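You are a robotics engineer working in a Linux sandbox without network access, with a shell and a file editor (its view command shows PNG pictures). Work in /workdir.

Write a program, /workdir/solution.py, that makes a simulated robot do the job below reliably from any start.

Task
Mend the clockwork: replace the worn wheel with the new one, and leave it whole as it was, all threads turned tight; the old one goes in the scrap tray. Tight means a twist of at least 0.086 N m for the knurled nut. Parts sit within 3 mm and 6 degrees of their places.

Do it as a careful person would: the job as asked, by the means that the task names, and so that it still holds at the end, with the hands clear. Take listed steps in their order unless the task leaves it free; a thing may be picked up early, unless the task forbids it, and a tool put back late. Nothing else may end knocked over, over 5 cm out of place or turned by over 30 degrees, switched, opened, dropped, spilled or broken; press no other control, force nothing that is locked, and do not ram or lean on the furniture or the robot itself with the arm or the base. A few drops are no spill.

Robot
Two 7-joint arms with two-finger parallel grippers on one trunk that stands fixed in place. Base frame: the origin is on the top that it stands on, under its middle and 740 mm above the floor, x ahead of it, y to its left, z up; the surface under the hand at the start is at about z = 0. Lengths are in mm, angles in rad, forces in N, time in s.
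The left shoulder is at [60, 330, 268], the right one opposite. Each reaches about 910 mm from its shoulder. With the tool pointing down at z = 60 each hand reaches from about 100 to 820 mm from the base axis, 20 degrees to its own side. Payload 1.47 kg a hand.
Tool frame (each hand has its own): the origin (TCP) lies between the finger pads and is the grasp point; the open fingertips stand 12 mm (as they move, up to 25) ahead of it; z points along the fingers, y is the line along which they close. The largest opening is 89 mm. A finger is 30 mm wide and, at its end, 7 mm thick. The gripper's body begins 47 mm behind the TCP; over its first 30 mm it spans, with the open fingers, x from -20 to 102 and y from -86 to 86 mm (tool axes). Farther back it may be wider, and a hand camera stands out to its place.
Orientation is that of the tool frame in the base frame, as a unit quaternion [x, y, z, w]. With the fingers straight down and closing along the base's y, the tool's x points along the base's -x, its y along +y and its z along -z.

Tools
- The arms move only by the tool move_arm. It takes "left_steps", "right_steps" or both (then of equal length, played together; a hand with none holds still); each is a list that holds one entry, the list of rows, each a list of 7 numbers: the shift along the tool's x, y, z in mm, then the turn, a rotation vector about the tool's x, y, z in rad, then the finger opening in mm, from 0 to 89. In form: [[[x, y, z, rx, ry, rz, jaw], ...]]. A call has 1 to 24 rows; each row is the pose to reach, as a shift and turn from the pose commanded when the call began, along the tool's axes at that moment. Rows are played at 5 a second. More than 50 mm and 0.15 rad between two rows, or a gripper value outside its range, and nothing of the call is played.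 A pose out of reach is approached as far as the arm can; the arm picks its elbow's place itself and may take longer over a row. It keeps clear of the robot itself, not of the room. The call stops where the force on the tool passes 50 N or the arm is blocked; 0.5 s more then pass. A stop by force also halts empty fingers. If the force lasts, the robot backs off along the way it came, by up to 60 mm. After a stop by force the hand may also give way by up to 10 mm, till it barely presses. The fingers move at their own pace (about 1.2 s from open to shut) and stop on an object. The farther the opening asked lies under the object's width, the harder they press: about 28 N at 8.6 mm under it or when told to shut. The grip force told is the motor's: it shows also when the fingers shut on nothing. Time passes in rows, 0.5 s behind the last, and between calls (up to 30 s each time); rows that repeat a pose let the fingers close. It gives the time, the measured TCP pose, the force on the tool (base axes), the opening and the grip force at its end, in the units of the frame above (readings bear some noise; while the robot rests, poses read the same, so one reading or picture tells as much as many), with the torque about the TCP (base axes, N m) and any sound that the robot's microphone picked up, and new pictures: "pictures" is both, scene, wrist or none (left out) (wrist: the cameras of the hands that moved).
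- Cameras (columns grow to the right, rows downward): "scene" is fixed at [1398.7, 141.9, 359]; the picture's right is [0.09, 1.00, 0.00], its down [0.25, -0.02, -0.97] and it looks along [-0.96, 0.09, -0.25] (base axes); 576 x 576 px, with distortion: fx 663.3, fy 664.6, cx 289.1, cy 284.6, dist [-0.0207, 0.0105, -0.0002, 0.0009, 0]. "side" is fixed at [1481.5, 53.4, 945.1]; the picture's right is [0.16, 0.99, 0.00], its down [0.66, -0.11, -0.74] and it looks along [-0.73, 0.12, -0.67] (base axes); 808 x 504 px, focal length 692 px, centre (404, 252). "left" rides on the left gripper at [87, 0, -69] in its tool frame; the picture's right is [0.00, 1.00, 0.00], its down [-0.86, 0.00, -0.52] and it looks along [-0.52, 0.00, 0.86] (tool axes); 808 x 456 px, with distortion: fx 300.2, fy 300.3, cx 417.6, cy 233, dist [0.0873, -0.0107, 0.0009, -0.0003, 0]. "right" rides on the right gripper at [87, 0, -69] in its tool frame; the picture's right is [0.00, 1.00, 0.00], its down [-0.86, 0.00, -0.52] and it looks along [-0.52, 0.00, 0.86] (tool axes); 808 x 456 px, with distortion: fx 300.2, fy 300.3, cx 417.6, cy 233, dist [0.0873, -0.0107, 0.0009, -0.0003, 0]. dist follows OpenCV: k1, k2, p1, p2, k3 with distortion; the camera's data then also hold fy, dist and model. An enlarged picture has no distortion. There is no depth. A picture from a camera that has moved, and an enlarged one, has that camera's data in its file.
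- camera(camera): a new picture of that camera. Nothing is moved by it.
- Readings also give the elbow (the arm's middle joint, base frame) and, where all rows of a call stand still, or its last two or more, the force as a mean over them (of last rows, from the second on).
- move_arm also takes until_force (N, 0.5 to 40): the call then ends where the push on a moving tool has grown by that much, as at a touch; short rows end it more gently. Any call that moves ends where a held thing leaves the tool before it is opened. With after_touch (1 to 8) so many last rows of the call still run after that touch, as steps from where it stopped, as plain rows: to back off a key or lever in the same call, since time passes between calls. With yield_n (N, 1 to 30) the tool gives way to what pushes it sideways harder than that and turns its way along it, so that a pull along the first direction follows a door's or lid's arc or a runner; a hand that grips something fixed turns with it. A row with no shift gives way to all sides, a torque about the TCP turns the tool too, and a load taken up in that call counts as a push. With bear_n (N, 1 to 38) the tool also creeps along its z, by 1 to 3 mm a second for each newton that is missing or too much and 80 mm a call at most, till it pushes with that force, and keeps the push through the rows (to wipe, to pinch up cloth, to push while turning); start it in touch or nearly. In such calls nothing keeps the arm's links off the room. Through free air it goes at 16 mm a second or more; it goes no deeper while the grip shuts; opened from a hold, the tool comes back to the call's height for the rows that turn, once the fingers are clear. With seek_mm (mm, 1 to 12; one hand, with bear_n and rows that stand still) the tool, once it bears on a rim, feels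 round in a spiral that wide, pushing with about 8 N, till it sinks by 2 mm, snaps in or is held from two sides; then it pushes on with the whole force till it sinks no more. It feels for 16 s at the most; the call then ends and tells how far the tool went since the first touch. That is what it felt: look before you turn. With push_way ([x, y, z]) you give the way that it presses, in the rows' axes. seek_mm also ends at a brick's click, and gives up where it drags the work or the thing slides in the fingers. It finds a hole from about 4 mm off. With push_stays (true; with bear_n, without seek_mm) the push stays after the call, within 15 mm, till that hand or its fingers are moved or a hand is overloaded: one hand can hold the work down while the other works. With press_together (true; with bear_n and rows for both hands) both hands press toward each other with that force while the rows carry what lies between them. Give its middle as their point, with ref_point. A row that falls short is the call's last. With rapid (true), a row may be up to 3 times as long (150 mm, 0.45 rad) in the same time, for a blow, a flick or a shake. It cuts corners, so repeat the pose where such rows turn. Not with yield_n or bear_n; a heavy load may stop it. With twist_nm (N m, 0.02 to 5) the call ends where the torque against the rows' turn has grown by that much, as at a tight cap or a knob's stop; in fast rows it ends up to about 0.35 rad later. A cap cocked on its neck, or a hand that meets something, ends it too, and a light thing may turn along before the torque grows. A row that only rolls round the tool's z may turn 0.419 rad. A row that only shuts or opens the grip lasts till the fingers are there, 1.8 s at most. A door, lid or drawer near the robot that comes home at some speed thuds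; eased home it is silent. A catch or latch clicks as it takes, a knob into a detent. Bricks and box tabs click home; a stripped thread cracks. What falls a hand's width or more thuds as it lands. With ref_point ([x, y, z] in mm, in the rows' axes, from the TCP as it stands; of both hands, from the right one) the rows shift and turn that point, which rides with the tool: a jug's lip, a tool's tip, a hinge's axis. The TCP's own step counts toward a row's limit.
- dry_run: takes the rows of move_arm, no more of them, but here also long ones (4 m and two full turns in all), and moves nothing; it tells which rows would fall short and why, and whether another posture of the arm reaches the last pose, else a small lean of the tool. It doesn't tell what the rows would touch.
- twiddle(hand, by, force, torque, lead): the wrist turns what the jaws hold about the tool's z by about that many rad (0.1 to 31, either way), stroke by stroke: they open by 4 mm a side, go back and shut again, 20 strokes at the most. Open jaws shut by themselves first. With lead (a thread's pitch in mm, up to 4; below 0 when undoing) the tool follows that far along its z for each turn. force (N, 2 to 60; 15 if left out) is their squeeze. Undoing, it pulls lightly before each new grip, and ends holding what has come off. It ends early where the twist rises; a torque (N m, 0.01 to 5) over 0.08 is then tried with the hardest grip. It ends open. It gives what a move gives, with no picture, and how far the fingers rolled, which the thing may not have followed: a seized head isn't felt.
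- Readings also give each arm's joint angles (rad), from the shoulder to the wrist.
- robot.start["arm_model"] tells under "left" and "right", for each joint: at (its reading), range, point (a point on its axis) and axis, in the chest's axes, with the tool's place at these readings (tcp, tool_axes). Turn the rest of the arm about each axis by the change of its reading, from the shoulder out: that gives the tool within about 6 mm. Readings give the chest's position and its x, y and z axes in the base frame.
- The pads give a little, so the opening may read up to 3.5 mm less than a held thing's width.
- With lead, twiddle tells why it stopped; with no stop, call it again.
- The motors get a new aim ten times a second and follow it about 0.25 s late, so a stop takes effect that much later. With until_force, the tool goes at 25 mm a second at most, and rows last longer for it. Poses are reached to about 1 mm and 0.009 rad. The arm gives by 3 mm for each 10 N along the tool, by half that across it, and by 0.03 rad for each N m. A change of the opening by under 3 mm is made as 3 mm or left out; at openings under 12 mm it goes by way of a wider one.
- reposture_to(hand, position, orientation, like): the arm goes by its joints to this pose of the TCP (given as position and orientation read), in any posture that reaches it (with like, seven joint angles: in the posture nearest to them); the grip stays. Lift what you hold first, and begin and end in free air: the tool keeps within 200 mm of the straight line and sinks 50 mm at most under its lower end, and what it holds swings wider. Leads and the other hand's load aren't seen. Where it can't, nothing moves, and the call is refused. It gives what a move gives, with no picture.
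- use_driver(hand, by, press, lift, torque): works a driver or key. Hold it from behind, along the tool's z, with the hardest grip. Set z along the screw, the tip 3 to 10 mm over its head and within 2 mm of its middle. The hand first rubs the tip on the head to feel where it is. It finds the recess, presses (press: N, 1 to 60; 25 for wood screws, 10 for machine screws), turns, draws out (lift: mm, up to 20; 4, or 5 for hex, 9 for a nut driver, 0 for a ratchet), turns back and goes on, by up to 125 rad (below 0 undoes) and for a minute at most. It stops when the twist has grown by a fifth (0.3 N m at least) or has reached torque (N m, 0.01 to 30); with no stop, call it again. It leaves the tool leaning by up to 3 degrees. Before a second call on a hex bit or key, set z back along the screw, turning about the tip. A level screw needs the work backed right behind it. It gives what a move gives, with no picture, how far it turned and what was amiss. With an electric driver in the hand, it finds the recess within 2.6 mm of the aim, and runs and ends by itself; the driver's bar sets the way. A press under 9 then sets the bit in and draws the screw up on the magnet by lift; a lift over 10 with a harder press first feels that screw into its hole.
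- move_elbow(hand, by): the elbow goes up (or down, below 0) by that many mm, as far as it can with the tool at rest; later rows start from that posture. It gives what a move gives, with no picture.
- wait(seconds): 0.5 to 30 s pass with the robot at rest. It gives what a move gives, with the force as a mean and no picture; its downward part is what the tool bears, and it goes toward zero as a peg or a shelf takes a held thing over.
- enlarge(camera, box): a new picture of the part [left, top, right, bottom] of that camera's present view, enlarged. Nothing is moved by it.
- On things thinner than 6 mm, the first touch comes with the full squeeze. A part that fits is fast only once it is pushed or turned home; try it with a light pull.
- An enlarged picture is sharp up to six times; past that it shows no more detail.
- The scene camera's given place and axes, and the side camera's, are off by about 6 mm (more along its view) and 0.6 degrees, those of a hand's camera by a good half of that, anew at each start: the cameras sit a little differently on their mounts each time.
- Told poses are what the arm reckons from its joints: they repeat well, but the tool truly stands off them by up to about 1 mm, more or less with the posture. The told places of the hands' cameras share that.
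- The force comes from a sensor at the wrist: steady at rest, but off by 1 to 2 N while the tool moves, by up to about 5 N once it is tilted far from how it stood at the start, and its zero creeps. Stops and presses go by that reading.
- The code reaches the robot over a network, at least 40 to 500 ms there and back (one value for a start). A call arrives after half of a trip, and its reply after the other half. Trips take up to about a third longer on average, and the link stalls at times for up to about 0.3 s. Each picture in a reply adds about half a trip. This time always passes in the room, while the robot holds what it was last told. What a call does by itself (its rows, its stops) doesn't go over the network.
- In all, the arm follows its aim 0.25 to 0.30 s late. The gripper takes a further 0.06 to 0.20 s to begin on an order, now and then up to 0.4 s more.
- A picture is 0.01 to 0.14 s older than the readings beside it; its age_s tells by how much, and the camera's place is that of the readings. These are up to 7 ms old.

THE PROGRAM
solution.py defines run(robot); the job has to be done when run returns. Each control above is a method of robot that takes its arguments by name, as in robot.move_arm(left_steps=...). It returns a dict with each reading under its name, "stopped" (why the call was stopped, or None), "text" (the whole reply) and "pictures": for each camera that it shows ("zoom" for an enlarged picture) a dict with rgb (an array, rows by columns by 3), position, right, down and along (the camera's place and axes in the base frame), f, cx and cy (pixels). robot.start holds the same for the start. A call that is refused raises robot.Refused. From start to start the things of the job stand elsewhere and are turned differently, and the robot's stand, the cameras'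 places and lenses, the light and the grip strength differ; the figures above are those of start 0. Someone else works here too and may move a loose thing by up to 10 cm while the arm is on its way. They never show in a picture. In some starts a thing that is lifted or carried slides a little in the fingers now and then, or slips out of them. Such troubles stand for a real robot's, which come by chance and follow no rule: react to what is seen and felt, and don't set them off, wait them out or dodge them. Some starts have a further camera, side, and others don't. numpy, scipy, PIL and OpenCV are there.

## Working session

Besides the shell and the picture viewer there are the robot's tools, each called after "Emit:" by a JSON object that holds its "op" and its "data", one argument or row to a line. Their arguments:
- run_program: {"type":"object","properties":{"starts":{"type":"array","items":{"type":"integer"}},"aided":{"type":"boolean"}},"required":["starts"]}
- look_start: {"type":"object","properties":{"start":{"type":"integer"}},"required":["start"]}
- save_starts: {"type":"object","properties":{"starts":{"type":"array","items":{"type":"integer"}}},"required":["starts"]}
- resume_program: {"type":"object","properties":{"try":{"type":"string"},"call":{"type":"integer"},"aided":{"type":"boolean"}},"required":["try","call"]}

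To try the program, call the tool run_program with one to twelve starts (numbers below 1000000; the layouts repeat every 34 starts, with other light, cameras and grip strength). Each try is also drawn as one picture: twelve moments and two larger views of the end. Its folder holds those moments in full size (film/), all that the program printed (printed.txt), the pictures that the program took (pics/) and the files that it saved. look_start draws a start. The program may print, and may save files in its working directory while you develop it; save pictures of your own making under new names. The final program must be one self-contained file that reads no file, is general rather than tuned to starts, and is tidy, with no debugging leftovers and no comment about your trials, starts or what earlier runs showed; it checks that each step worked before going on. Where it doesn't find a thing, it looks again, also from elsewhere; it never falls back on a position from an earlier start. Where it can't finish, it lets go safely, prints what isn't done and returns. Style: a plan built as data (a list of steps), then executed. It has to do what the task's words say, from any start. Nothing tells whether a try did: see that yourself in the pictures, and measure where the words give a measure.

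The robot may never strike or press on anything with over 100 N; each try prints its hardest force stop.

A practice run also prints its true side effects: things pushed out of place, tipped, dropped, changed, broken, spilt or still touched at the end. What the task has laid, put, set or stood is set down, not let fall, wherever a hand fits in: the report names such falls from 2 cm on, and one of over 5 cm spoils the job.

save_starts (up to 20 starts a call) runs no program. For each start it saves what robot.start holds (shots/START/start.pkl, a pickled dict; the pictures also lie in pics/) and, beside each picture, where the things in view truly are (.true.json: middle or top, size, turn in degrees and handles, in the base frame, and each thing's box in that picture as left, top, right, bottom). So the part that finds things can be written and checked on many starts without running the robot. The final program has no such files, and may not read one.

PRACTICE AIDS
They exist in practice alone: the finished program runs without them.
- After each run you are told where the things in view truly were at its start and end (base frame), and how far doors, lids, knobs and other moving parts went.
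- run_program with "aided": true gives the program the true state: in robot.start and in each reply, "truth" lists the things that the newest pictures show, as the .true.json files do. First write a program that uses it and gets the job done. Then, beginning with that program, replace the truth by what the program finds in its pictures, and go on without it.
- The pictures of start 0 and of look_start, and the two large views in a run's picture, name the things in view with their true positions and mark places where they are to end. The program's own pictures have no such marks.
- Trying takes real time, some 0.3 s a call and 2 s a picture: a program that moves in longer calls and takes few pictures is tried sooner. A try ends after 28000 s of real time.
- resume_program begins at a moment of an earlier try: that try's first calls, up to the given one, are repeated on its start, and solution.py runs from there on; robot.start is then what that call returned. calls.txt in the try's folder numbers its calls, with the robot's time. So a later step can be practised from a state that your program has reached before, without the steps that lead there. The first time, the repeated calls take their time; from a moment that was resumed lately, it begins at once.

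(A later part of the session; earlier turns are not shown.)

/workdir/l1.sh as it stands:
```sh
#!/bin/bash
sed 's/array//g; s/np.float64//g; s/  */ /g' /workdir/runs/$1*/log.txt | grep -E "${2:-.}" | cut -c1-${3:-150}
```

```bash
cd /workdir; ./l1.sh 028 'rest|TROUBLE|STOP|WAIST|RAISED|handiest|ELBOW|places|lower|pinp|ENTER|onpin' 150 | tail -n +8; python3 x/stats.py 028 | tail -3
```

```text
 395 667.5 rest (([-372.67, -131.07, 12. ]), -2, 0)
 398 671.5 rest (([-372.67, -131.1 , 12. ]), -1, 0)
 401 676.0 WAIST [-2.36 0.09 17.2 ] [1. 0. 0.] 23.2
 401 676.0 handiest 31 of 102 [-386. -61. 26.75]
 407 690.5 lower far nut [-386. -61. 0.] p [240.3 -64.1 25.3] e [-0.15 0.03 0. ] F [-1.1 -0.8 -0.2] Tz 0.04 w 23.2
 409 693.3 RAISED [0.546, 0.534, 0.03, 2.246, 1.218, 1.258, -2.766]
 412 698.7 places far nut [([-379.05, -63.7 ])]
 414 702.9 rest (([-385.22, -61.52, 6.25]), -45, -90)
 414 702.9 handiest 0 of 2 [-378.84 -67.87 23.25]
 417 706.6 rest (([-385.37, -61.34, 6.25]), -45, -90)
 420 710.5 rest (([-385.65, -61.5 , 6.25]), -45, -90)
 423 714.8 WAIST [-9.54 -0.42 28.18] [-0. 0. 1.] 23.2
 423 714.8 handiest 4 of 105 [-350. -139. 30.78]
 428 726.2 ELBOW [-0.047, 0.552, 0.709, 2.054, 0.911, 1.136, -2.347] [0.051, 0.515, 0.597, 2.047, 0.963, 1.182, -2.377] [ 0. -0.3 0.3] 
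 431 734.1 lower far nut [-350. -139. 0.] p [322.5 -92.5 30.9] e [ 0.4 -0.15 0. ] F [-1.3 -0.6 -0.2] Tz 0.07 w 23.2
 433 737.2 RAISED [0.065, 0.764, 0.518, 1.967, 0.874, 1.105, -2.501]
 436 742.5 rest (([-349.08, -138.79, 12. ]), -180, 0)
 436 742.5 handiest 0 of 2 [-358.08 -138.83 29. ]
 439 747.7 rest (([-348.98, -139.04, 12. ]), -180, 0)
 442 751.5 rest (([-348.95, -139.08, 12. ]), -181, 0)
 445 756.0 WAIST [-3.19 0.27 16.7 ] [ 1. 0. -0.] 23.2
 445 756.0 handiest 4 of 105 [-350. -139. 27.32]
 449 763.3 ELBOW [-0.269, 0.691, 0.979, 2.079, 0.737, 0.997, -2.234] [0.061, 0.508, 0.592, 2.053, 0.979, 1.178, -2.377] [-0.5 0.1 0.2] 
 452 770.8 lower far nut [-350. -139. 0.] p [319.9 -95. 28.3] e [-0.6 -0.27 0. ] F [-1.2 -0.7 -0.1] Tz 0.03 w 23.2
 454 773.7 RAISED [0.077, 0.771, 0.511, 1.962, 0.878, 1.105, -2.503]
 457 778.9 rest (([-346.83, -139.11, 9.75]), -45, 90)
 457 778.9 handiest 0 of 8 [-346.83 -139.11 28.5 ]
 462 785.3 pinpoint far nut True [ 315.27 -100.37 16. ]
 462 785.3 handiest 0 of 8 [-347.67 -139.49 28.5 ]
 466 788.6 pinpoint far nut True [ 315.37 -100.22 16. ]
 480 810.8 ENTERED far nut p [526.9 309.1 123.5] e [ 0.34 -0.14 0. ] F [-0.2 2.2 -0.5] Tz 0.0 w 23.2
 514 909.7 onpin far nut (([ 91.2 , -0.17, 106. ]), ([-0.27, 0.17]))
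('shifty', 'nut') 1 min 0.42 med 0.42 max 0.42 sd 0.00 [0.42]
('tries', 'nut') 1 min 1.00 med 1.00 max 1.00 sd 0.00 [1]
('twist',) 1 min 0.12 med 0.12 max 0.12 sd 0.00 [0.12]
```

```bash
cd /workdir && ls && cat mk.sh && wc -l src/*.py && cat src/a_sight.py
```

```text
dsv.py
ex1.py
ex2.py
ex3.py
head.py
l1.sh
lg.sh
lib.py
mk.sh
mont.py
pics
pr.sh
runs
shots
solution.py
src
src_v1
src_v2
start0
summ.py
t.py
t1.py
t2.py
t3.py
t4.py
t5.py
t6.py
t7.py
t8.py
tb.sh
v
vis0.py
x
#!/bin/bash
cd /workdir
if [ "$1" = final ]; then cat src/a_sight.py src/b_hand.py src/c_job.py > solution.py; else cat src/a_sight.py src/b_hand.py src/c_job.py src/z_dev.py > solution.py; fi
python3 -c "import solution" && rm -f log.txt; wc -l solution.py
  583 src/a_sight.py
  157 src/b_hand.py
  606 src/c_job.py
   94 src/z_dev.py
 1440 total
"""Mend the clockwork: swap its worn wheel for the new one, with the left hand.

Lengths are in mm and angles in degrees. Places on the work are given in the
clockwork's frame: u runs along its bridge, v across it and away from the free
side of the board, z up from the table.
"""
from dataclasses import dataclass, replace

import cv2
import numpy as np
from scipy.optimize import least_squares, minimize
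from scipy.spatial.transform import Rotation

UP = np.array([0.0, 0.0, 1.0])

# The things on the table: half sizes and heights.
BOARD, BOARD_RIM, BOARD_TOP = np.array([220.0, 130.0]), 5.0, 12.0
BOARD_GREEN = np.array([76.0, 100.0, 80.0])
PLINTH = np.array([115.0, 50.0])
PLATE, PLATE_CORNER, PLATE_TOP = np.array([106.0, 40.0]), 12.0, 36.0
TRAY, TRAY_RIM, TRAY_FLOOR = np.array([55.0, 50.0]), 34.0, 4.0
JEWELS, JEWEL_TOP = np.array([-45.0, -15.0, 15.0, 45.0]), 90.5
LEAFLET_FOOT = 92.0  # the leaflet leans back from no nearer than this v
PITCH, COLLAR = 0.8, 8.0  # a nut's thread, and the radius of the collar that it stands on


@dataclass(frozen=True)
class Kind:
    """The make of a part. It is handled by the middle of its top."""
    drums: tuple  # its round sections: radius, and the depths of both faces under the top
    seat: float  # height of its top in the clockwork
    entry: float  # height of the tip of the pin that it goes over
    width: float  # between the pads
    depth: float  # of its top beyond the TCP, when held
    rings: tuple = ()  # radii of the round edges on its top
    colour: str = 'brass'
    stretch: float = 0.0  # how far it runs on to both sides, if it is long
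    turns: tuple = (0,)  # the ways that it may be set aside

    @property
    def height(self):
        return self.drums[-1][-1]

    @property
    def radius(self):
        return max(self.drums)[0]

    @property
    def half(self):
        return np.array([self.radius + self.stretch, self.radius])

    @property
    def waist(self):
        """Depth of the middle of its widest section."""
        return np.mean(max(self.drums)[1:])

    def outline(self, top, up):
        """Points round both edges of each section, with its top here and its axis this way."""
        across = np.linalg.svd(up[None])[2][1:]
        angles = np.radians(np.arange(0, 360, 15))
        circle = np.c_[np.cos(angles), np.sin(angles)] @ across
        return np.array([[top - depth * up + radius * circle for depth in depths]
                         for radius, *depths in self.drums])


NUT = Kind(((12, 0, 12.5), (COLLAR, 12.5, 16)), 106, 97, 23.5, 12.5, (2.8,), 'grey')
WHEEL = Kind(((6.5, 0, 12), (22.5, 12, 16), (7.5, 16, 41)), 77, 84.5, 12.8, 14.5, (3.0, 6.1))
WORN = replace(WHEEL, colour='rust')
ESCAPE = Kind(((6.5, 0, 12), (18.5, 12, 16), (7.5, 16, 48)), 84, 84.5, 12.8, 14.5, (3.0, 6.1))
BRIDGE = Kind(((10, 0, 11),), 90, 97, 20, 18, stretch=94, turns=(0, -90))


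@dataclass
class Pin:
    """A part's place in the clockwork, as (u, v). Both are measured anew when it is taken off."""
    seen: tuple  # where its top shows from above
    held: tuple = None  # where its top shows between the fingers


@dataclass
class Part:
    name: str
    kind: Kind
    pin: Pin
    state: str = 'seated'  # or 'held', 'loose', 'dropped', 'scrapped'
    top: np.ndarray = None  # where it last stood when loose
    yaw: float = 0.0


@dataclass
class Hold:
    """A part between the fingers: its top and its axis in the tool's frame, and the opening."""
    part: Part
    top: np.ndarray
    up: np.ndarray
    width: float

    def outline(self, axes):
        return self.part.kind.outline(axes @ self.top, axes @ self.up).reshape(-1, 3)


# ---------------------------------------------------------------- geometry

def turn_about(axis, degrees):
    return Rotation.from_rotvec(np.radians(degrees) * np.asarray(axis, float)).as_matrix()


def pointing_down(yaw):
    """The tool's axes with the fingers down and the camera's side towards yaw."""
    return turn_about(UP, yaw) @ np.diag([1.0, -1.0, -1.0])


def bearing(vector):
    return np.degrees(np.arctan2(vector[1], vector[0]))


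def wrap(angle, period=360.0):
    return (angle + period / 2) % period - period / 2


def level_with(point, z):
    return np.array([point[0], point[1], z])


def apart(a, b):
    """The distance of two points, seen from above."""
    return float(np.hypot(a[0] - b[0], a[1] - b[1]))


class Frame:
    """A level frame on the table, its u axis along yaw."""

    def __init__(self, origin, yaw=0.0):
        self.origin, self.yaw, self.axes = level_with(origin, 0.0), yaw, turn_about(UP, yaw)

    def at(self, u, v, z):
        return self.origin + np.stack(np.broadcast_arrays(u, v, z), -1) @ self.axes.T

    def of(self, points):
        return (points - self.origin) @ self.axes

    def beyond(self, points, half):
        """How far points lie outside a rectangle about the origin; below 0 inside."""
        return (np.abs(self.of(points)[..., :2]) - half).max(-1)


@dataclass
class Block:
    """The room that a thing takes, from the table up."""
    frame: Frame
    half: np.ndarray
    top: float

    def corners(self):
        u, v = np.array(self.half)[:, None] * [-1, 1]
        return self.frame.at(*np.meshgrid(u, v, [0, self.top])).reshape(-1, 3)

    def covers(self, points):
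        return (self.frame.beyond(points, self.half) < 3) & (points[..., 2] < self.top + 3)


@dataclass
class Rest:
    """How a loose part rests: the middle of its widest section, and the way that its top faces."""
    kind: Kind
    waist: np.ndarray
    heading: float
    rise: float  # 90 when it stands upright

    @property
    def up(self):
        return turn_about(UP, self.heading) @ turn_about((0, -1, 0), self.rise)[:, 0]

    @property
    def top(self):
        return self.waist + self.kind.waist * self.up


def hand_shape(opening):
    """Points on the fingertips, knuckles, body and wrist, in the tool's frame."""
    boxes = [((-20, 102), (-86, 86), (-47, -47)), ((-55, -35), (-16, 16), (-117, -80)),
             ((-40, -40), (-45, 45), (-200, -77)), ((-45, -45), (-120, 120), (-290, -200))]
    for side in (-1, 1):
        boxes += [((-15, 15), side * (opening / 2 + np.array([0, 12])), (25, 25)),
                  ((-15, 15), side * (opening / 2 + np.array([12, 30])), (-15, -15))]
    grids = [np.meshgrid(*[np.linspace(*ends, int(np.ptp(ends) / 8) + 1) for ends in box]) for box in boxes]
    return np.vstack([np.reshape(grid, (3, -1)).T for grid in grids])


# ------------------------------------------------------------------- sight

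class View:
    """A picture with its camera, corrected for the camera's mount and colour cast."""

    def __init__(self, picture, mount=np.zeros(6), gains=np.ones(3)):
        self.picture = picture
        self.rgb = (picture['rgb'] * gains).astype(np.float32)
        self.lens = np.array([[picture['f'], 0, picture['cx']],
                              [0, picture.get('fy', picture['f']), picture['cy']], [0, 0, 1.0]])
        self.dist = np.array(picture.get('dist', np.zeros(5)), float)
        self.remount(mount)

    def remount(self, mount):
        told = np.column_stack([self.picture[axis] for axis in ('right', 'down', 'along')])
        self.eye = self.picture['position'] + told @ mount[:3]
        self.axes = told @ Rotation.from_rotvec(mount[3:]).as_matrix()
        return self

    def pixels(self, points):
        local = (points - self.eye) @ self.axes
        x, y = np.moveaxis(local[..., :2] / np.maximum(local[..., 2:], 1e-3), -1, 0)
        x, y = np.clip(x, -1.6, 1.6), np.clip(y, -1.2, 1.2)
        k1, k2, p1, p2, k3 = self.dist
        rr = x * x + y * y
        gain = 1 + rr * (k1 + rr * (k2 + rr * k3))
        bent = np.stack([x * gain + 2 * p1 * x * y + p2 * (rr + 2 * x * x),
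                         y * gain + 2 * p2 * x * y + p1 * (rr + 2 * y * y)], -1)
        return bent * np.diag(self.lens)[:2] + self.lens[:2, 2]

    def on_plane(self, pixels, z):
        flat = cv2.undistortPoints(np.reshape(pixels, (-1, 1, 2)).astype(float), self.lens, self.dist)
        rays = np.c_[flat.reshape(-1, 2), np.ones(len(flat))] @ self.axes.T
        return self.eye + rays * ((z - self.eye[2]) / rays[:, 2:])

    def sample(self, points):
        where = self.pixels(points).astype(np.float32)
        return Colours(cv2.remap(self.rgb, where[..., 0], where[..., 1], cv2.INTER_LINEAR))


@dataclass
class Sighting:
    top: np.ndarray
    yaw: float
    eye: np.ndarray

    @property
    def slant(self):
        """The step along the line of sight that rises by a millimetre."""
        return (self.eye - self.top) / (self.eye[2] - self.top[2])


class Colours:
    """What the pixels of a picture are made of, going by their hue."""

    def __init__(self, rgb):
        self.rgb = rgb
        red, green, blue = np.moveaxis(cv2.GaussianBlur(rgb, (0, 0), 0.8), -1, 0)
        total = red + green + blue + 20
        self.seen = rgb.sum(-1) > 0
        self.light = (red + green + blue) / 3
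        self.yellowness = (red + green - 2 * blue) / total
        self.redness = (red - green) / total
        self.purpleness = (red + blue - 2 * green) / total
        self.green = (self.redness < -0.025) & (self.purpleness < -0.075)
        self.crimson = self.purpleness > 0.13
        self.brass = (self.yellowness > 0.43) & (self.purpleness < 0.03)
        self.rust = (self.yellowness > 0.28) & (self.redness > 0.14) & (self.purpleness < 0.12)
        self.wood = (np.abs(self.yellowness - 0.32) < 0.11) & (np.abs(self.redness - 0.08) < 0.07)
        self.grey = self.seen & (np.abs(self.yellowness) < 0.13) & (np.abs(self.purpleness) < 0.06)


class Chart:
    """A picture redrawn from above, as if all that it shows lay at the height z."""

    def __init__(self, view, frame, z, half, res):
        self.view, self.frame, self.res = view, frame, res
        u, v = np.meshgrid(*[np.arange(-int(h / res), int(h / res) + 1) * res for h in half])
        self.points = frame.at(u, v, float(z))
        self.colours = view.sample(self.points)

    def grid(self, radius):
        steps = np.arange(-int(radius / self.res) - 1, int(radius / self.res) + 2) * self.res
        return np.meshgrid(steps, steps)

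    def match(self, values, kernel):
        return cv2.filter2D(values.astype(np.float32), -1, kernel.astype(np.float32),
                            borderType=cv2.BORDER_CONSTANT)

    def peak(self, score):
        row, column = np.unravel_index(score.argmax(), score.shape)
        near = np.s_[max(row - 3, 0):row + 4, max(column - 3, 0):column + 4]
        weight = np.maximum(score[near] - score.max() + 0.15 * abs(score.max()), 0) + 1e-9
        return (self.points[near] * weight[..., None]).sum((0, 1)) / weight.sum(), float(score.max())

    def hidden_by(self, blocks):
        mask = np.zeros(self.points.shape[:2], np.uint8)
        eye, first = self.view.eye, self.points[0, 0]
        for block in blocks:
            rays = block.corners() - eye
            cast = eye + rays * (first[2] - eye[2]) / rays[:, 2:]
            cells = ((cast - first) @ self.frame.axes)[:, :2] / self.res
            cv2.fillConvexPoly(mask, cv2.convexHull(cells.astype(np.int32)), 1)
        return cv2.dilate(mask, np.ones((7, 7))) > 0

    def find_box(self, evidence, half, band, turns):
        """The rectangle with most evidence just inside its outline and least just outside."""
        u, v = self.grid(np.hypot(*(half + band)))
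        grid, found = np.dstack([u, v, 0 * u]), []
        for turn in turns:
            beyond = Frame((0, 0), turn).beyond(grid, half)
            kernel = -np.sign(beyond) * (np.abs(beyond) < band)
            centre, score = self.peak(self.match(evidence, kernel / np.abs(kernel).sum()))
            found.append((Frame(centre, self.frame.yaw + turn), score))
        return max(found, key=lambda box: box[1])


def green_points(view):
    """Points of the table's reach, at the board's height, that are seen as green."""
    chart = Chart(view, Frame((550, 150)), BOARD_TOP, (500, 550), 2.0)
    green = cv2.morphologyEx(chart.colours.green.astype(np.uint8), cv2.MORPH_OPEN, np.ones((5, 5)))
    return chart.points[green > 0]


def find_board(view):
    points = green_points(view)
    if len(points) < 5000:
        return None
    centre, size, turn = cv2.minAreaRect(points[:, :2].astype(np.float32))
    if size[0] < size[1]:
        size, turn = size[::-1], turn + 90
    fits = np.abs(np.array(size) / 2 - (BOARD - BOARD_RIM)).max() < 12
    return Frame(centre, turn) if fits else None


def board_gains(view):
    """The colour gains that give the board its known green."""
    gains = BOARD_GREEN / np.median(view.sample(green_points(view)[::20, None]).rgb[:, 0], axis=0)
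    return gains / gains.mean()


def find_plate(view, board):
    """The clockwork's frame, roughly, from its brass plate anywhere on the board."""
    chart = Chart(view, board, PLATE_TOP, BOARD + 80, 2.0)
    evidence = chart.colours.brass * 1.0 - chart.colours.grey
    plate, score = chart.find_box(evidence, PLATE, 5, np.arange(-45, 45, 1.5))
    if score < 0.25:
        return None
    return plate if plate.of(board.origin)[1] < 0 else Frame(plate.origin, plate.yaw + 180)


def plate_outline():
    """Points along the plate's rounded outline, and the way out at each."""
    straight = PLATE - PLATE_CORNER
    corners = straight * [[1, 1], [-1, 1], [-1, -1], [1, -1]]
    cores, turns = [], []
    for side, corner in enumerate(corners):
        count = 90 if side % 2 == 0 else 55
        cores += [corner] * 18 + list(np.linspace(corner, corners[(side + 1) % 4], count))
        turns += list(90 * side + np.linspace(0, 90, 18)) + [90 * side + 90] * count
    normal = np.c_[np.cos(np.radians(turns)), np.sin(np.radians(turns))]
    return cores + PLATE_CORNER * normal, normal


def fit_plate(view, clock):
    """The clockwork's frame, exactly, from the plate's edges near where they should be."""
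    outline, normal = plate_outline()
    offsets = np.arange(-9, 9.01, 0.2)
    for reach in (6.0, 2.0):
        probes = outline[:, None] + offsets[:, None] * normal[:, None]
        colours = view.sample(clock.at(probes[..., 0], probes[..., 1], PLATE_TOP))
        warmth = colours.rgb[..., 0] - colours.rgb[..., 2]
        found = []
        for index, (line, yellow) in enumerate(zip(warmth, colours.yellowness)):
            edge = (yellow[:-24] > 0.38) & (np.abs(yellow[24:]) < 0.15) & colours.seen[index, 24:]
            edge &= np.abs(offsets[12:-12]) < reach
            if edge.any():
                at = int(np.median(np.flatnonzero(edge)))
                part = line[at:at + 25]
                brass = np.clip((part - part[-4:].mean()) / max(part[:4].mean() - part[-4:].mean(), 1), 0, 1)
                found.append((index, offsets[at] + 0.2 * (brass.sum() - 0.5)))
        if len(found) < 40:
            return None
        index, offset = np.array(found).T
        at, way = outline[index.astype(int)], normal[index.astype(int)]
        model = np.c_[way, (at[:, 0] * way[:, 1] - at[:, 1] * way[:, 0]) / 100]
        fit = least_squares(lambda x: model @ x - offset, np.zeros(3), loss='cauchy', f_scale=0.4)
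        clock = Frame(clock.at(fit.x[0], fit.x[1], 0.0), clock.yaw + np.degrees(fit.x[2] / 100))
    agreeing = model[np.abs(fit.fun) < 0.7]
    return clock if np.linalg.eigvalsh(agreeing.T @ agreeing).min() > 6 else None


def find_tray(view, near, reach):
    chart = Chart(view, Frame(near), TRAY_RIM, (reach + 80, reach + 80), 2.5)
    colours = chart.colours
    tray, score = chart.find_box(colours.crimson * 1.0 - (colours.green | colours.wood), TRAY, 16, range(0, 180, 5))
    return tray if score > 0.35 else None


def find_jewels(view, near, yaw, reach):
    """The pixels of the bridge's jewels and their places along it; an inner one may be hidden."""
    crimson = Colours(view.rgb).crimson.astype(np.uint8)
    dots = []
    for contour in cv2.findContours(crimson, cv2.RETR_EXTERNAL, cv2.CHAIN_APPROX_NONE)[0]:
        hull = cv2.convexHull(contour)
        centre, radius = cv2.minEnclosingCircle(view.on_plane(hull, near[2])[:, :2].astype(np.float32))
        moments = cv2.moments(hull)
        if 1.2 < radius < 5.5 and moments['m00'] >= 1 and apart(centre, near) < reach + JEWELS[-1]:
            dots.append((moments['m10'] / moments['m00'], moments['m01'] / moments['m00']))
    if len(dots) < 3:
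        return None
    points = view.on_plane(np.array(dots), near[2])
    for first in points:
        for last in points:
            if abs(apart(first, last) - np.ptp(JEWELS)) < 12 and abs(wrap(bearing(last - first) - yaw)) <= 90:
                gaps = np.linalg.norm(np.linspace(first, last, 4)[:, None] - points, axis=2)
                shown = gaps.min(1) < 2.5
                if shown.sum() >= 3:
                    return np.array(dots)[gaps.argmin(1)][shown], JEWELS[shown]
    return None


def find_rings(view, near, radii, reach):
    """The centre of concentric level edges of these radii, and how well they show (up to 1)."""
    chart = Chart(view, Frame(near), near[2], (reach + max(radii) + 1,) * 2, 0.2)
    shade = cv2.GaussianBlur(np.log(chart.colours.rgb + 25), (0, 0), 1.0)
    along_v, along_u = np.gradient(shade, axis=(0, 1))
    slope = along_u + 1j * along_v
    edges = (slope ** 2).sum(-1) / ((np.abs(slope) ** 2).sum(-1) + 0.06 ** 2)
    u, v = chart.grid(max(radii) + 0.6)
    rings = [np.exp(-0.5 * ((np.hypot(u, v) - radius) / chart.res) ** 2) for radius in radii]
    kernel = np.mean([ring / ring.sum() for ring in rings], axis=0) * np.exp(2j * np.arctan2(v, u))
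    return chart.peak(chart.match(edges.real, kernel.real) + chart.match(edges.imag, kernel.imag))


def fit_mount(sightings, clock):
    """The camera's true seat on the hand, from the jewels as seen in several views."""
    def misfit(x):
        bridge = Frame(x[6:8], x[8])
        gaps = [view.remount(x[:6]).on_plane(pixels, JEWEL_TOP) - bridge.at(along, 0.0, JEWEL_TOP)
                for view, pixels, along in sightings]
        return np.r_[np.vstack(gaps).ravel(), x[:3] / 30, x[3:6] / 0.05]

    fit = least_squares(misfit, np.r_[np.zeros(6), clock.origin[:2], clock.yaw], x_scale='jac')
    return (fit.x[:6], Frame(fit.x[6:8], fit.x[8])) if np.abs(fit.fun).max() < 1.0 else None


class Silhouette:
    """Finds how a round part rests, by fitting its outline to the colours of a picture."""
    GRAIN = 0.7  # mm to a pixel
    RIM = 5.3  # the width of a wheel's rim
    BLANK, BODY, PINION, FRINGE = (0, 0, 0), (255, 0, 0), (0, 255, 0), (0, 0, 255)

    def __init__(self, view, kind, near, level, fingers):
        self.view, self.kind, self.near, self.level = view, kind, near, level
        self.scale = np.linalg.norm(near - view.eye) / view.lens[0, 0] / self.GRAIN
        colours = Colours(cv2.resize(view.rgb, None, fx=self.scale, fy=self.scale,
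                                     interpolation=cv2.INTER_AREA))
        own = getattr(colours, kind.colour) * 1.0
        bare = (colours.green | colours.wood | colours.crimson) * (1 - own)
        body = own - 0.7 * bare - 0.3 * (1 - own)
        pinion = colours.grey - 0.3 * bare - 0.5 * own
        self.evidence = np.dstack([body, pinion, -own]).astype(np.float32)
        for finger in fingers:
            self.paint(self.evidence, finger, self.BLANK)

    def resting(self, x, y, heading, rise):
        rest = Rest(self.kind, np.array([x, y, 0.0]), heading, rise)
        rest.waist[2] = self.level - self.kind.outline(rest.top, rest.up)[..., 2].min()
        return rest

    def paint(self, layers, points, colour):
        pixels = (self.view.pixels(points.reshape(-1, 3)) + 0.5) * self.scale - 0.5
        cv2.fillConvexPoly(layers, cv2.convexHull((16 * pixels).astype(np.int32)), colour, cv2.LINE_AA, 4)
        return layers

    def draw(self, rest):
        """Three layers: where its body should show, its pinion, and a fringe free of its colour."""
        sections = self.kind.outline(rest.top, rest.up)
        spokes = sections - sections.mean(2, keepdims=True)
        spokes /= np.linalg.norm(spokes, axis=-1, keepdims=True)
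        layers = np.zeros(self.evidence.shape, np.uint8)
        for section in sections + 4 * spokes:
            self.paint(layers, section, self.FRINGE)
        from_below = (self.view.eye - rest.top) @ rest.up < 0
        for index in sorted(range(len(sections)), reverse=not from_below):
            section, behind = sections[index], layers * np.uint8([1, 1, 0])
            self.paint(layers, section, self.PINION if index == 2 else self.BODY)
            if self.kind is NUT:  # a lying nut's faces only mirror the ground
                self.paint(layers, section[int(from_below)], self.BLANK)
            elif index == 1:
                inside = (section - self.RIM * spokes[1]).mean(0)
                gap = self.paint(np.zeros(layers.shape[:2], np.uint8), inside, 255) > 127
                layers[gap] = behind[gap]
        return layers.astype(np.float32) / 255

    def misfit(self, guess):
        return -(self.draw(self.resting(*guess)) * self.evidence).sum()

    def slide(self, heading, rise):
        """Where the part fits best if it is turned this way."""
        rest, pad = self.resting(*self.near[:2], heading, rise), 30
        layers = self.draw(rest)
        x, y, width, height = cv2.boundingRect(layers.any(-1).astype(np.uint8))
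        match = cv2.matchTemplate(np.pad(self.evidence, ((pad, pad), (pad, pad), (0, 0))),
                                  layers[y:y + height, x:x + width], cv2.TM_CCORR)
        shift = (np.array(cv2.minMaxLoc(match)[3]) - pad - (x, y)) / self.scale
        place = self.view.on_plane(self.view.pixels(rest.waist) + shift, rest.waist[2])[0]
        return np.r_[place[:2], heading, rise]

    def standing_nut(self):
        """The rest of a nut whose hole faces up; None if there is none."""
        near = level_with(self.near, self.level + NUT.height)
        top, score = find_rings(self.view, near, NUT.rings, 20)
        if score < 0.7:
            return None
        upside_down = find_rings(self.view, top, (COLLAR,), 1)[1] > 0.35
        return self.resting(*top[:2], 0, -90 if upside_down else 90)

    def fit(self, like=None):
        """The part's rest, turned much like the one given or any way; None if it isn't there."""
        if self.kind is NUT and not (like and like.rise == 0):
            standing = self.standing_nut()
            if standing:
                return standing
        rises = (0,) if self.kind is NUT else (85, 25, -50, -85)
        ways = [(heading, rise) for rise in rises for heading in range(0, 360, 30 if abs(rise) < 80 else 360)]
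        ways = [(like.heading, like.rise)] if like else ways
        guesses = sorted((self.slide(*way) for way in ways), key=self.misfit)[:3]
        steps = np.vstack([np.zeros(4), np.diag([2, 2, 12, 0 if self.kind is NUT else 10])])
        best = min((minimize(self.misfit, guess, method='Nelder-Mead',
                             options={'initial_simplex': guess + steps, 'xatol': 0.3, 'fatol': 1})
                    for guess in guesses), key=lambda fit: fit.fun)
        rest = self.resting(*best.x)
        if -best.fun <= 0.35 * self.draw(rest)[..., :2].sum():
            return None
        return replace(rest, heading=bearing(rest.up), rise=np.degrees(np.arcsin(rest.up[2])))


class Ground:
    """The table about the clockwork, as one wide picture shows it."""
    EXTENT = (420, 180)

    def __init__(self, view, board, clock):
        self.view, self.board, self.clock = view, board, clock
        self.frame = Frame(clock.at(-110, -85, 0), clock.yaw)
        self.low = Chart(view, self.frame, BOARD_TOP / 2, self.EXTENT, 2.0)
        low, high = self.low.colours, Chart(view, self.frame, TRAY_RIM, self.EXTENT, 2.0).colours
        edge = board.beyond(self.low.points, BOARD)
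        table = (edge > 4) & low.wood
        table &= low.light > 0.45 * np.median(low.light[table])
        bare = (table | (edge < -BOARD_RIM) & low.green) & ~high.brass & ~high.crimson
        self.cluttered = cv2.morphologyEx((~bare).astype(np.uint8), cv2.MORPH_OPEN, np.ones((2, 2)))
        self.cluttered[clock.beyond(self.low.points, PLINTH) < 2] = 1

    def level(self, point):
        return BOARD_TOP if self.board.beyond(point, BOARD) < 0 else 0.0

    def free_spots(self, room, turn, shoulder):
        """Places within easy reach with a bare rectangle about them, and with room for the hand."""
        u, v = self.low.grid(np.hypot(*room))
        box = Frame((0, 0), turn).beyond(np.dstack([u, v, 0 * u]), room) < 0
        bare = self.low.match(1 - self.cluttered, box) > box.sum() - 0.5
        points = self.low.points[::3, ::3][bare[::3, ::3]]
        u, v, _ = self.clock.of(points).T
        reach = np.linalg.norm(points[:, :2] - shoulder[:2], axis=1)
        handy = (v < -104) | (v < -10) & (u < -220)
        handy &= (reach > 280) & (reach < 660) & (np.linalg.norm(points, axis=1) > 240)
        return [level_with(point, self.level(point)) for point in points[handy]]

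    def likely_places(self, part, others):
        """The top and yaw of whatever looks like this part, the likeliest first."""
        kind = part.kind
        if kind is BRIDGE:
            near = level_with(self.board.origin, kind.height + BOARD_TOP / 2)
            jewels = find_jewels(self.view, near, part.yaw, 500)
            if jewels is None:
                return []
            first, last = self.view.on_plane(jewels[0][[0, -1]], near[2])
            middle = (first + last) / 2
            return [(level_with(middle, self.level(middle) + kind.height), bearing(last - first))]
        chart = Chart(self.view, self.frame, kind.radius + BOARD_TOP / 2, self.EXTENT, 1.0)
        radius = np.hypot(*chart.grid(kind.radius + 10))
        disc, around = radius < kind.radius, (radius > kind.radius + 4) & (radius < kind.radius + 10)
        evidence = getattr(chart.colours, kind.colour) & ~chart.hidden_by(others)
        score = chart.match(evidence, disc / disc.sum() - 1.5 * around / around.sum())
        places = []
        while len(places) < 3:
            place, best = chart.peak(score)
            if best < 0.15:
                break
            places.append((level_with(place, self.level(place) + kind.height), self.clock.yaw))
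            score[np.linalg.norm(chart.points - place, axis=-1) < 2 * kind.radius] = 0
        return places
```

```bash
cd /workdir && cat src/b_hand.py
```

```text
# ------------------------------------------------------------------ motion

class Trouble(Exception):
    """A step has gone wrong."""


class Dropped(Trouble):
    """The held part has left the fingers."""


class Hand:
    """One arm: its readings, the pose that it was last told, and its moves."""

    def __init__(self, robot, side):
        self.robot, self.side = robot, side
        self.read(robot.start)
        self.aim, self.aim_axes, self.jaw = self.position, self.axes, self.width
        model, chest = robot.start['arm_model'][side], np.array(robot.start['chest axes'])
        self.model_joints = np.array(model['at'])
        self.model_pivots = robot.start['chest position'] + np.array(model['point']) @ chest
        self.model_spindles = np.array(model['axis']) @ chest
        self.model_tool = (robot.start['chest position'] + np.array(model['tcp']) @ chest,
                           (np.array(model['tool_axes']) @ chest).T)
        self.shoulder, self.ranges = self.model_pivots[0], np.array(model['range']).T

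    def read(self, reply):
        self.position = np.array(reply[self.side + '_position'], float)
        self.axes = Rotation.from_quat(reply[self.side + '_orientation']).as_matrix()
        self.force = np.array(reply[self.side + '_contact_force'], float)
        self.twist = reply[self.side + '_wrist_torque'][2]
        self.width = reply[self.side + '_width']
        self.joints = reply[self.side + '_joint angles']
        return reply

    def play(self, poses, **options):
        """Go through (position, axes, opening) rows. Returns the reason of a stop, if any."""
        for first in range(0, len(poses), 24):
            rows = [[*(position - self.aim) @ self.aim_axes,
                     *Rotation.from_matrix(self.aim_axes.T @ axes).as_rotvec(), jaw]
                    for position, axes, jaw in poses[first:first + 24]]
            steps = {self.side + '_steps': [np.array(rows).tolist()]}
            stopped = self.read(self.robot.move_arm(**steps, **options))['stopped']
            position, axes, self.jaw = poses[first:first + 24][-1]
            if not stopped:
                self.aim, self.aim_axes = position, axes
                continue
            way = position - self.aim
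            if "row's line" in stopped and way.any():
                self.aim = self.aim + way * ((self.position - self.aim) @ way) / (way @ way)
            else:
                self.aim, self.aim_axes = self.position, self.axes
            if 'left the tool' in stopped:
                raise Dropped('it slipped out of the fingers')
            return stopped
        return None

    def line(self, position, axes, step, turn=0.14):
        """The rows of a straight move."""
        spin = Rotation.from_matrix(self.aim_axes.T @ axes).as_rotvec()
        count = max(int(np.ceil(max(np.linalg.norm(position - self.aim) / step, np.linalg.norm(spin) / turn))), 1)
        return [(self.aim + (position - self.aim) * share,
                 self.aim_axes @ Rotation.from_rotvec(spin * share).as_matrix(), self.jaw)
                for share in np.arange(1, count + 1) / count]

    def move(self, position, axes=None, step=30.0):
        """Move through free air."""
        rows = self.line(position, self.aim_axes if axes is None else axes, step)
        stopped = self.play(rows + rows[-1:])
        if stopped or np.linalg.norm(self.position - self.aim) > 6:
            self.aim, self.aim_axes = self.position, self.axes
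            raise Trouble(f'the {self.side} hand did not get where it was sent ({stopped or "out of reach"})')
        drift = Rotation.from_matrix(self.axes @ self.aim_axes.T).as_rotvec()
        self.aim = self.aim + 0.2 * (self.position - self.aim)
        self.aim_axes = Rotation.from_rotvec(0.2 * drift).as_matrix() @ self.aim_axes

    def nudge(self, shift, turn=0.0):
        """Shift the aim a little, and turn it about the upright."""
        self.play([(self.aim + shift, turn_about(UP, turn) @ self.aim_axes, self.jaw)])

    def feel(self, z, step, force):
        """Go straight up or down to the height z. True if something was met on the way."""
        return bool(self.play(self.line(level_with(self.aim, z), self.aim_axes, step), until_force=force))

    def set_jaw(self, opening):
        self.play([(self.aim, self.aim_axes, opening)])

    def follow_pin(self, z, rest):
        """Slide the load along its pin to the height z, giving way sideways.

        `rest` is the force as read in free air. True if the way stays barred.
        """
        stops = 0
        while abs(z - self.aim[2]) > 0.5 and stops < 3:
            push = level_with(self.force - rest, 0)
            if np.linalg.norm(push) > 1:
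                self.nudge(np.clip(0.2 * push, -0.8, 0.8))
            stops += self.feel(self.aim[2] + np.clip(z - self.aim[2], -12, 12), 2.5, 7)
        return stops == 3

    def forward(self, joints):
        """The tool's pose at these joint angles, with each joint's pivot and axis."""
        turn, shift, pivots, spindles = np.eye(3), np.zeros(3), [], []
        for pivot, spindle, angle in zip(self.model_pivots, self.model_spindles, joints - self.model_joints):
            pivots.append(turn @ pivot + shift)
            spindles.append(turn @ spindle)
            own = Rotation.from_rotvec(spindle * angle).as_matrix()
            turn, shift = turn @ own, shift + turn @ (pivot - own @ pivot)
        return turn @ self.model_tool[0] + shift, turn @ self.model_tool[1], np.array(pivots), np.array(spindles)

    def posture(self, position, axes):
        """Joint angles for a pose with the elbow straight up; None if there are none."""
        joints, free = np.array([0, 0.2, 0, 1.4, 0, 1.2, 0]), [0, 1, 3, 4, 5, 6]
        for _ in range(100):
            tcp, tool, pivots, spindles = self.forward(joints)
            error = np.r_[(position - tcp) / 300, Rotation.from_matrix(axes @ tool.T).as_rotvec()]
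            if np.linalg.norm(error) < 1e-3:
                spare = np.minimum(joints - self.ranges[0], self.ranges[1] - joints)
                return joints if spare.min() > 0.2 else None
            slope = np.c_[np.cross(spindles, tcp - pivots) / 300, spindles][free].T
            change = slope.T @ np.linalg.solve(slope @ slope.T + 1e-3 * np.eye(6), error)
            joints[free] += change * min(1, 0.3 / np.abs(change).max())
        return None

    def within_reach(self, position, axes):
        """The position, drawn in towards the shoulder till the arm has some reach to spare."""
        inward = level_with(self.shoulder - position, 0) / apart(self.shoulder, position)
        for step in range(0, 400, 20):
            if self.posture(position + (step - 20) * inward, axes) is not None:
                return position + step * inward
        raise Trouble('the place is out of reach')

    def winding(self, position, axes):
        """How far the wrist is rolled from the middle of its range at this pose."""
        return wrap(bearing(axes[:, 0]) - bearing(position - self.shoulder))

    def fingers(self):
        """Corners that enclose each finger."""
        corners = np.array([(x, self.width / 2 + y, z) for x in (-17, 17)
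                            for y, z in ((-1, 27), (11, 27), (-1, -30), (40, -30))])
        return [self.position + corners * (1, side, 1) @ self.axes.T for side in (-1, 1)]

    def keep_elbow_up(self):
        """Raise the elbow if it has sunk to one side, where the forearm could meet things."""
        elbow, _, wrist = self.forward(self.joints)[2][3:6] - self.shoulder
        if abs(np.cross(wrist, elbow)[2]) > 60 * np.hypot(*wrist[:2]):
            self.read(self.robot.move_elbow(hand=self.side, by=150))

    def reposture(self, position, axes):
        """Go to a pose by the joints, ending with the elbow up, clear of what stands on the table."""
        joints = self.posture(position, axes)
        if joints is None:
            raise Trouble('the place is out of reach')
        self.read(self.robot.reposture_to(hand=self.side, position=position.tolist(), like=joints.tolist(),
                                          orientation=Rotation.from_matrix(axes).as_quat().tolist()))
        self.aim, self.aim_axes = self.position, self.axes
```

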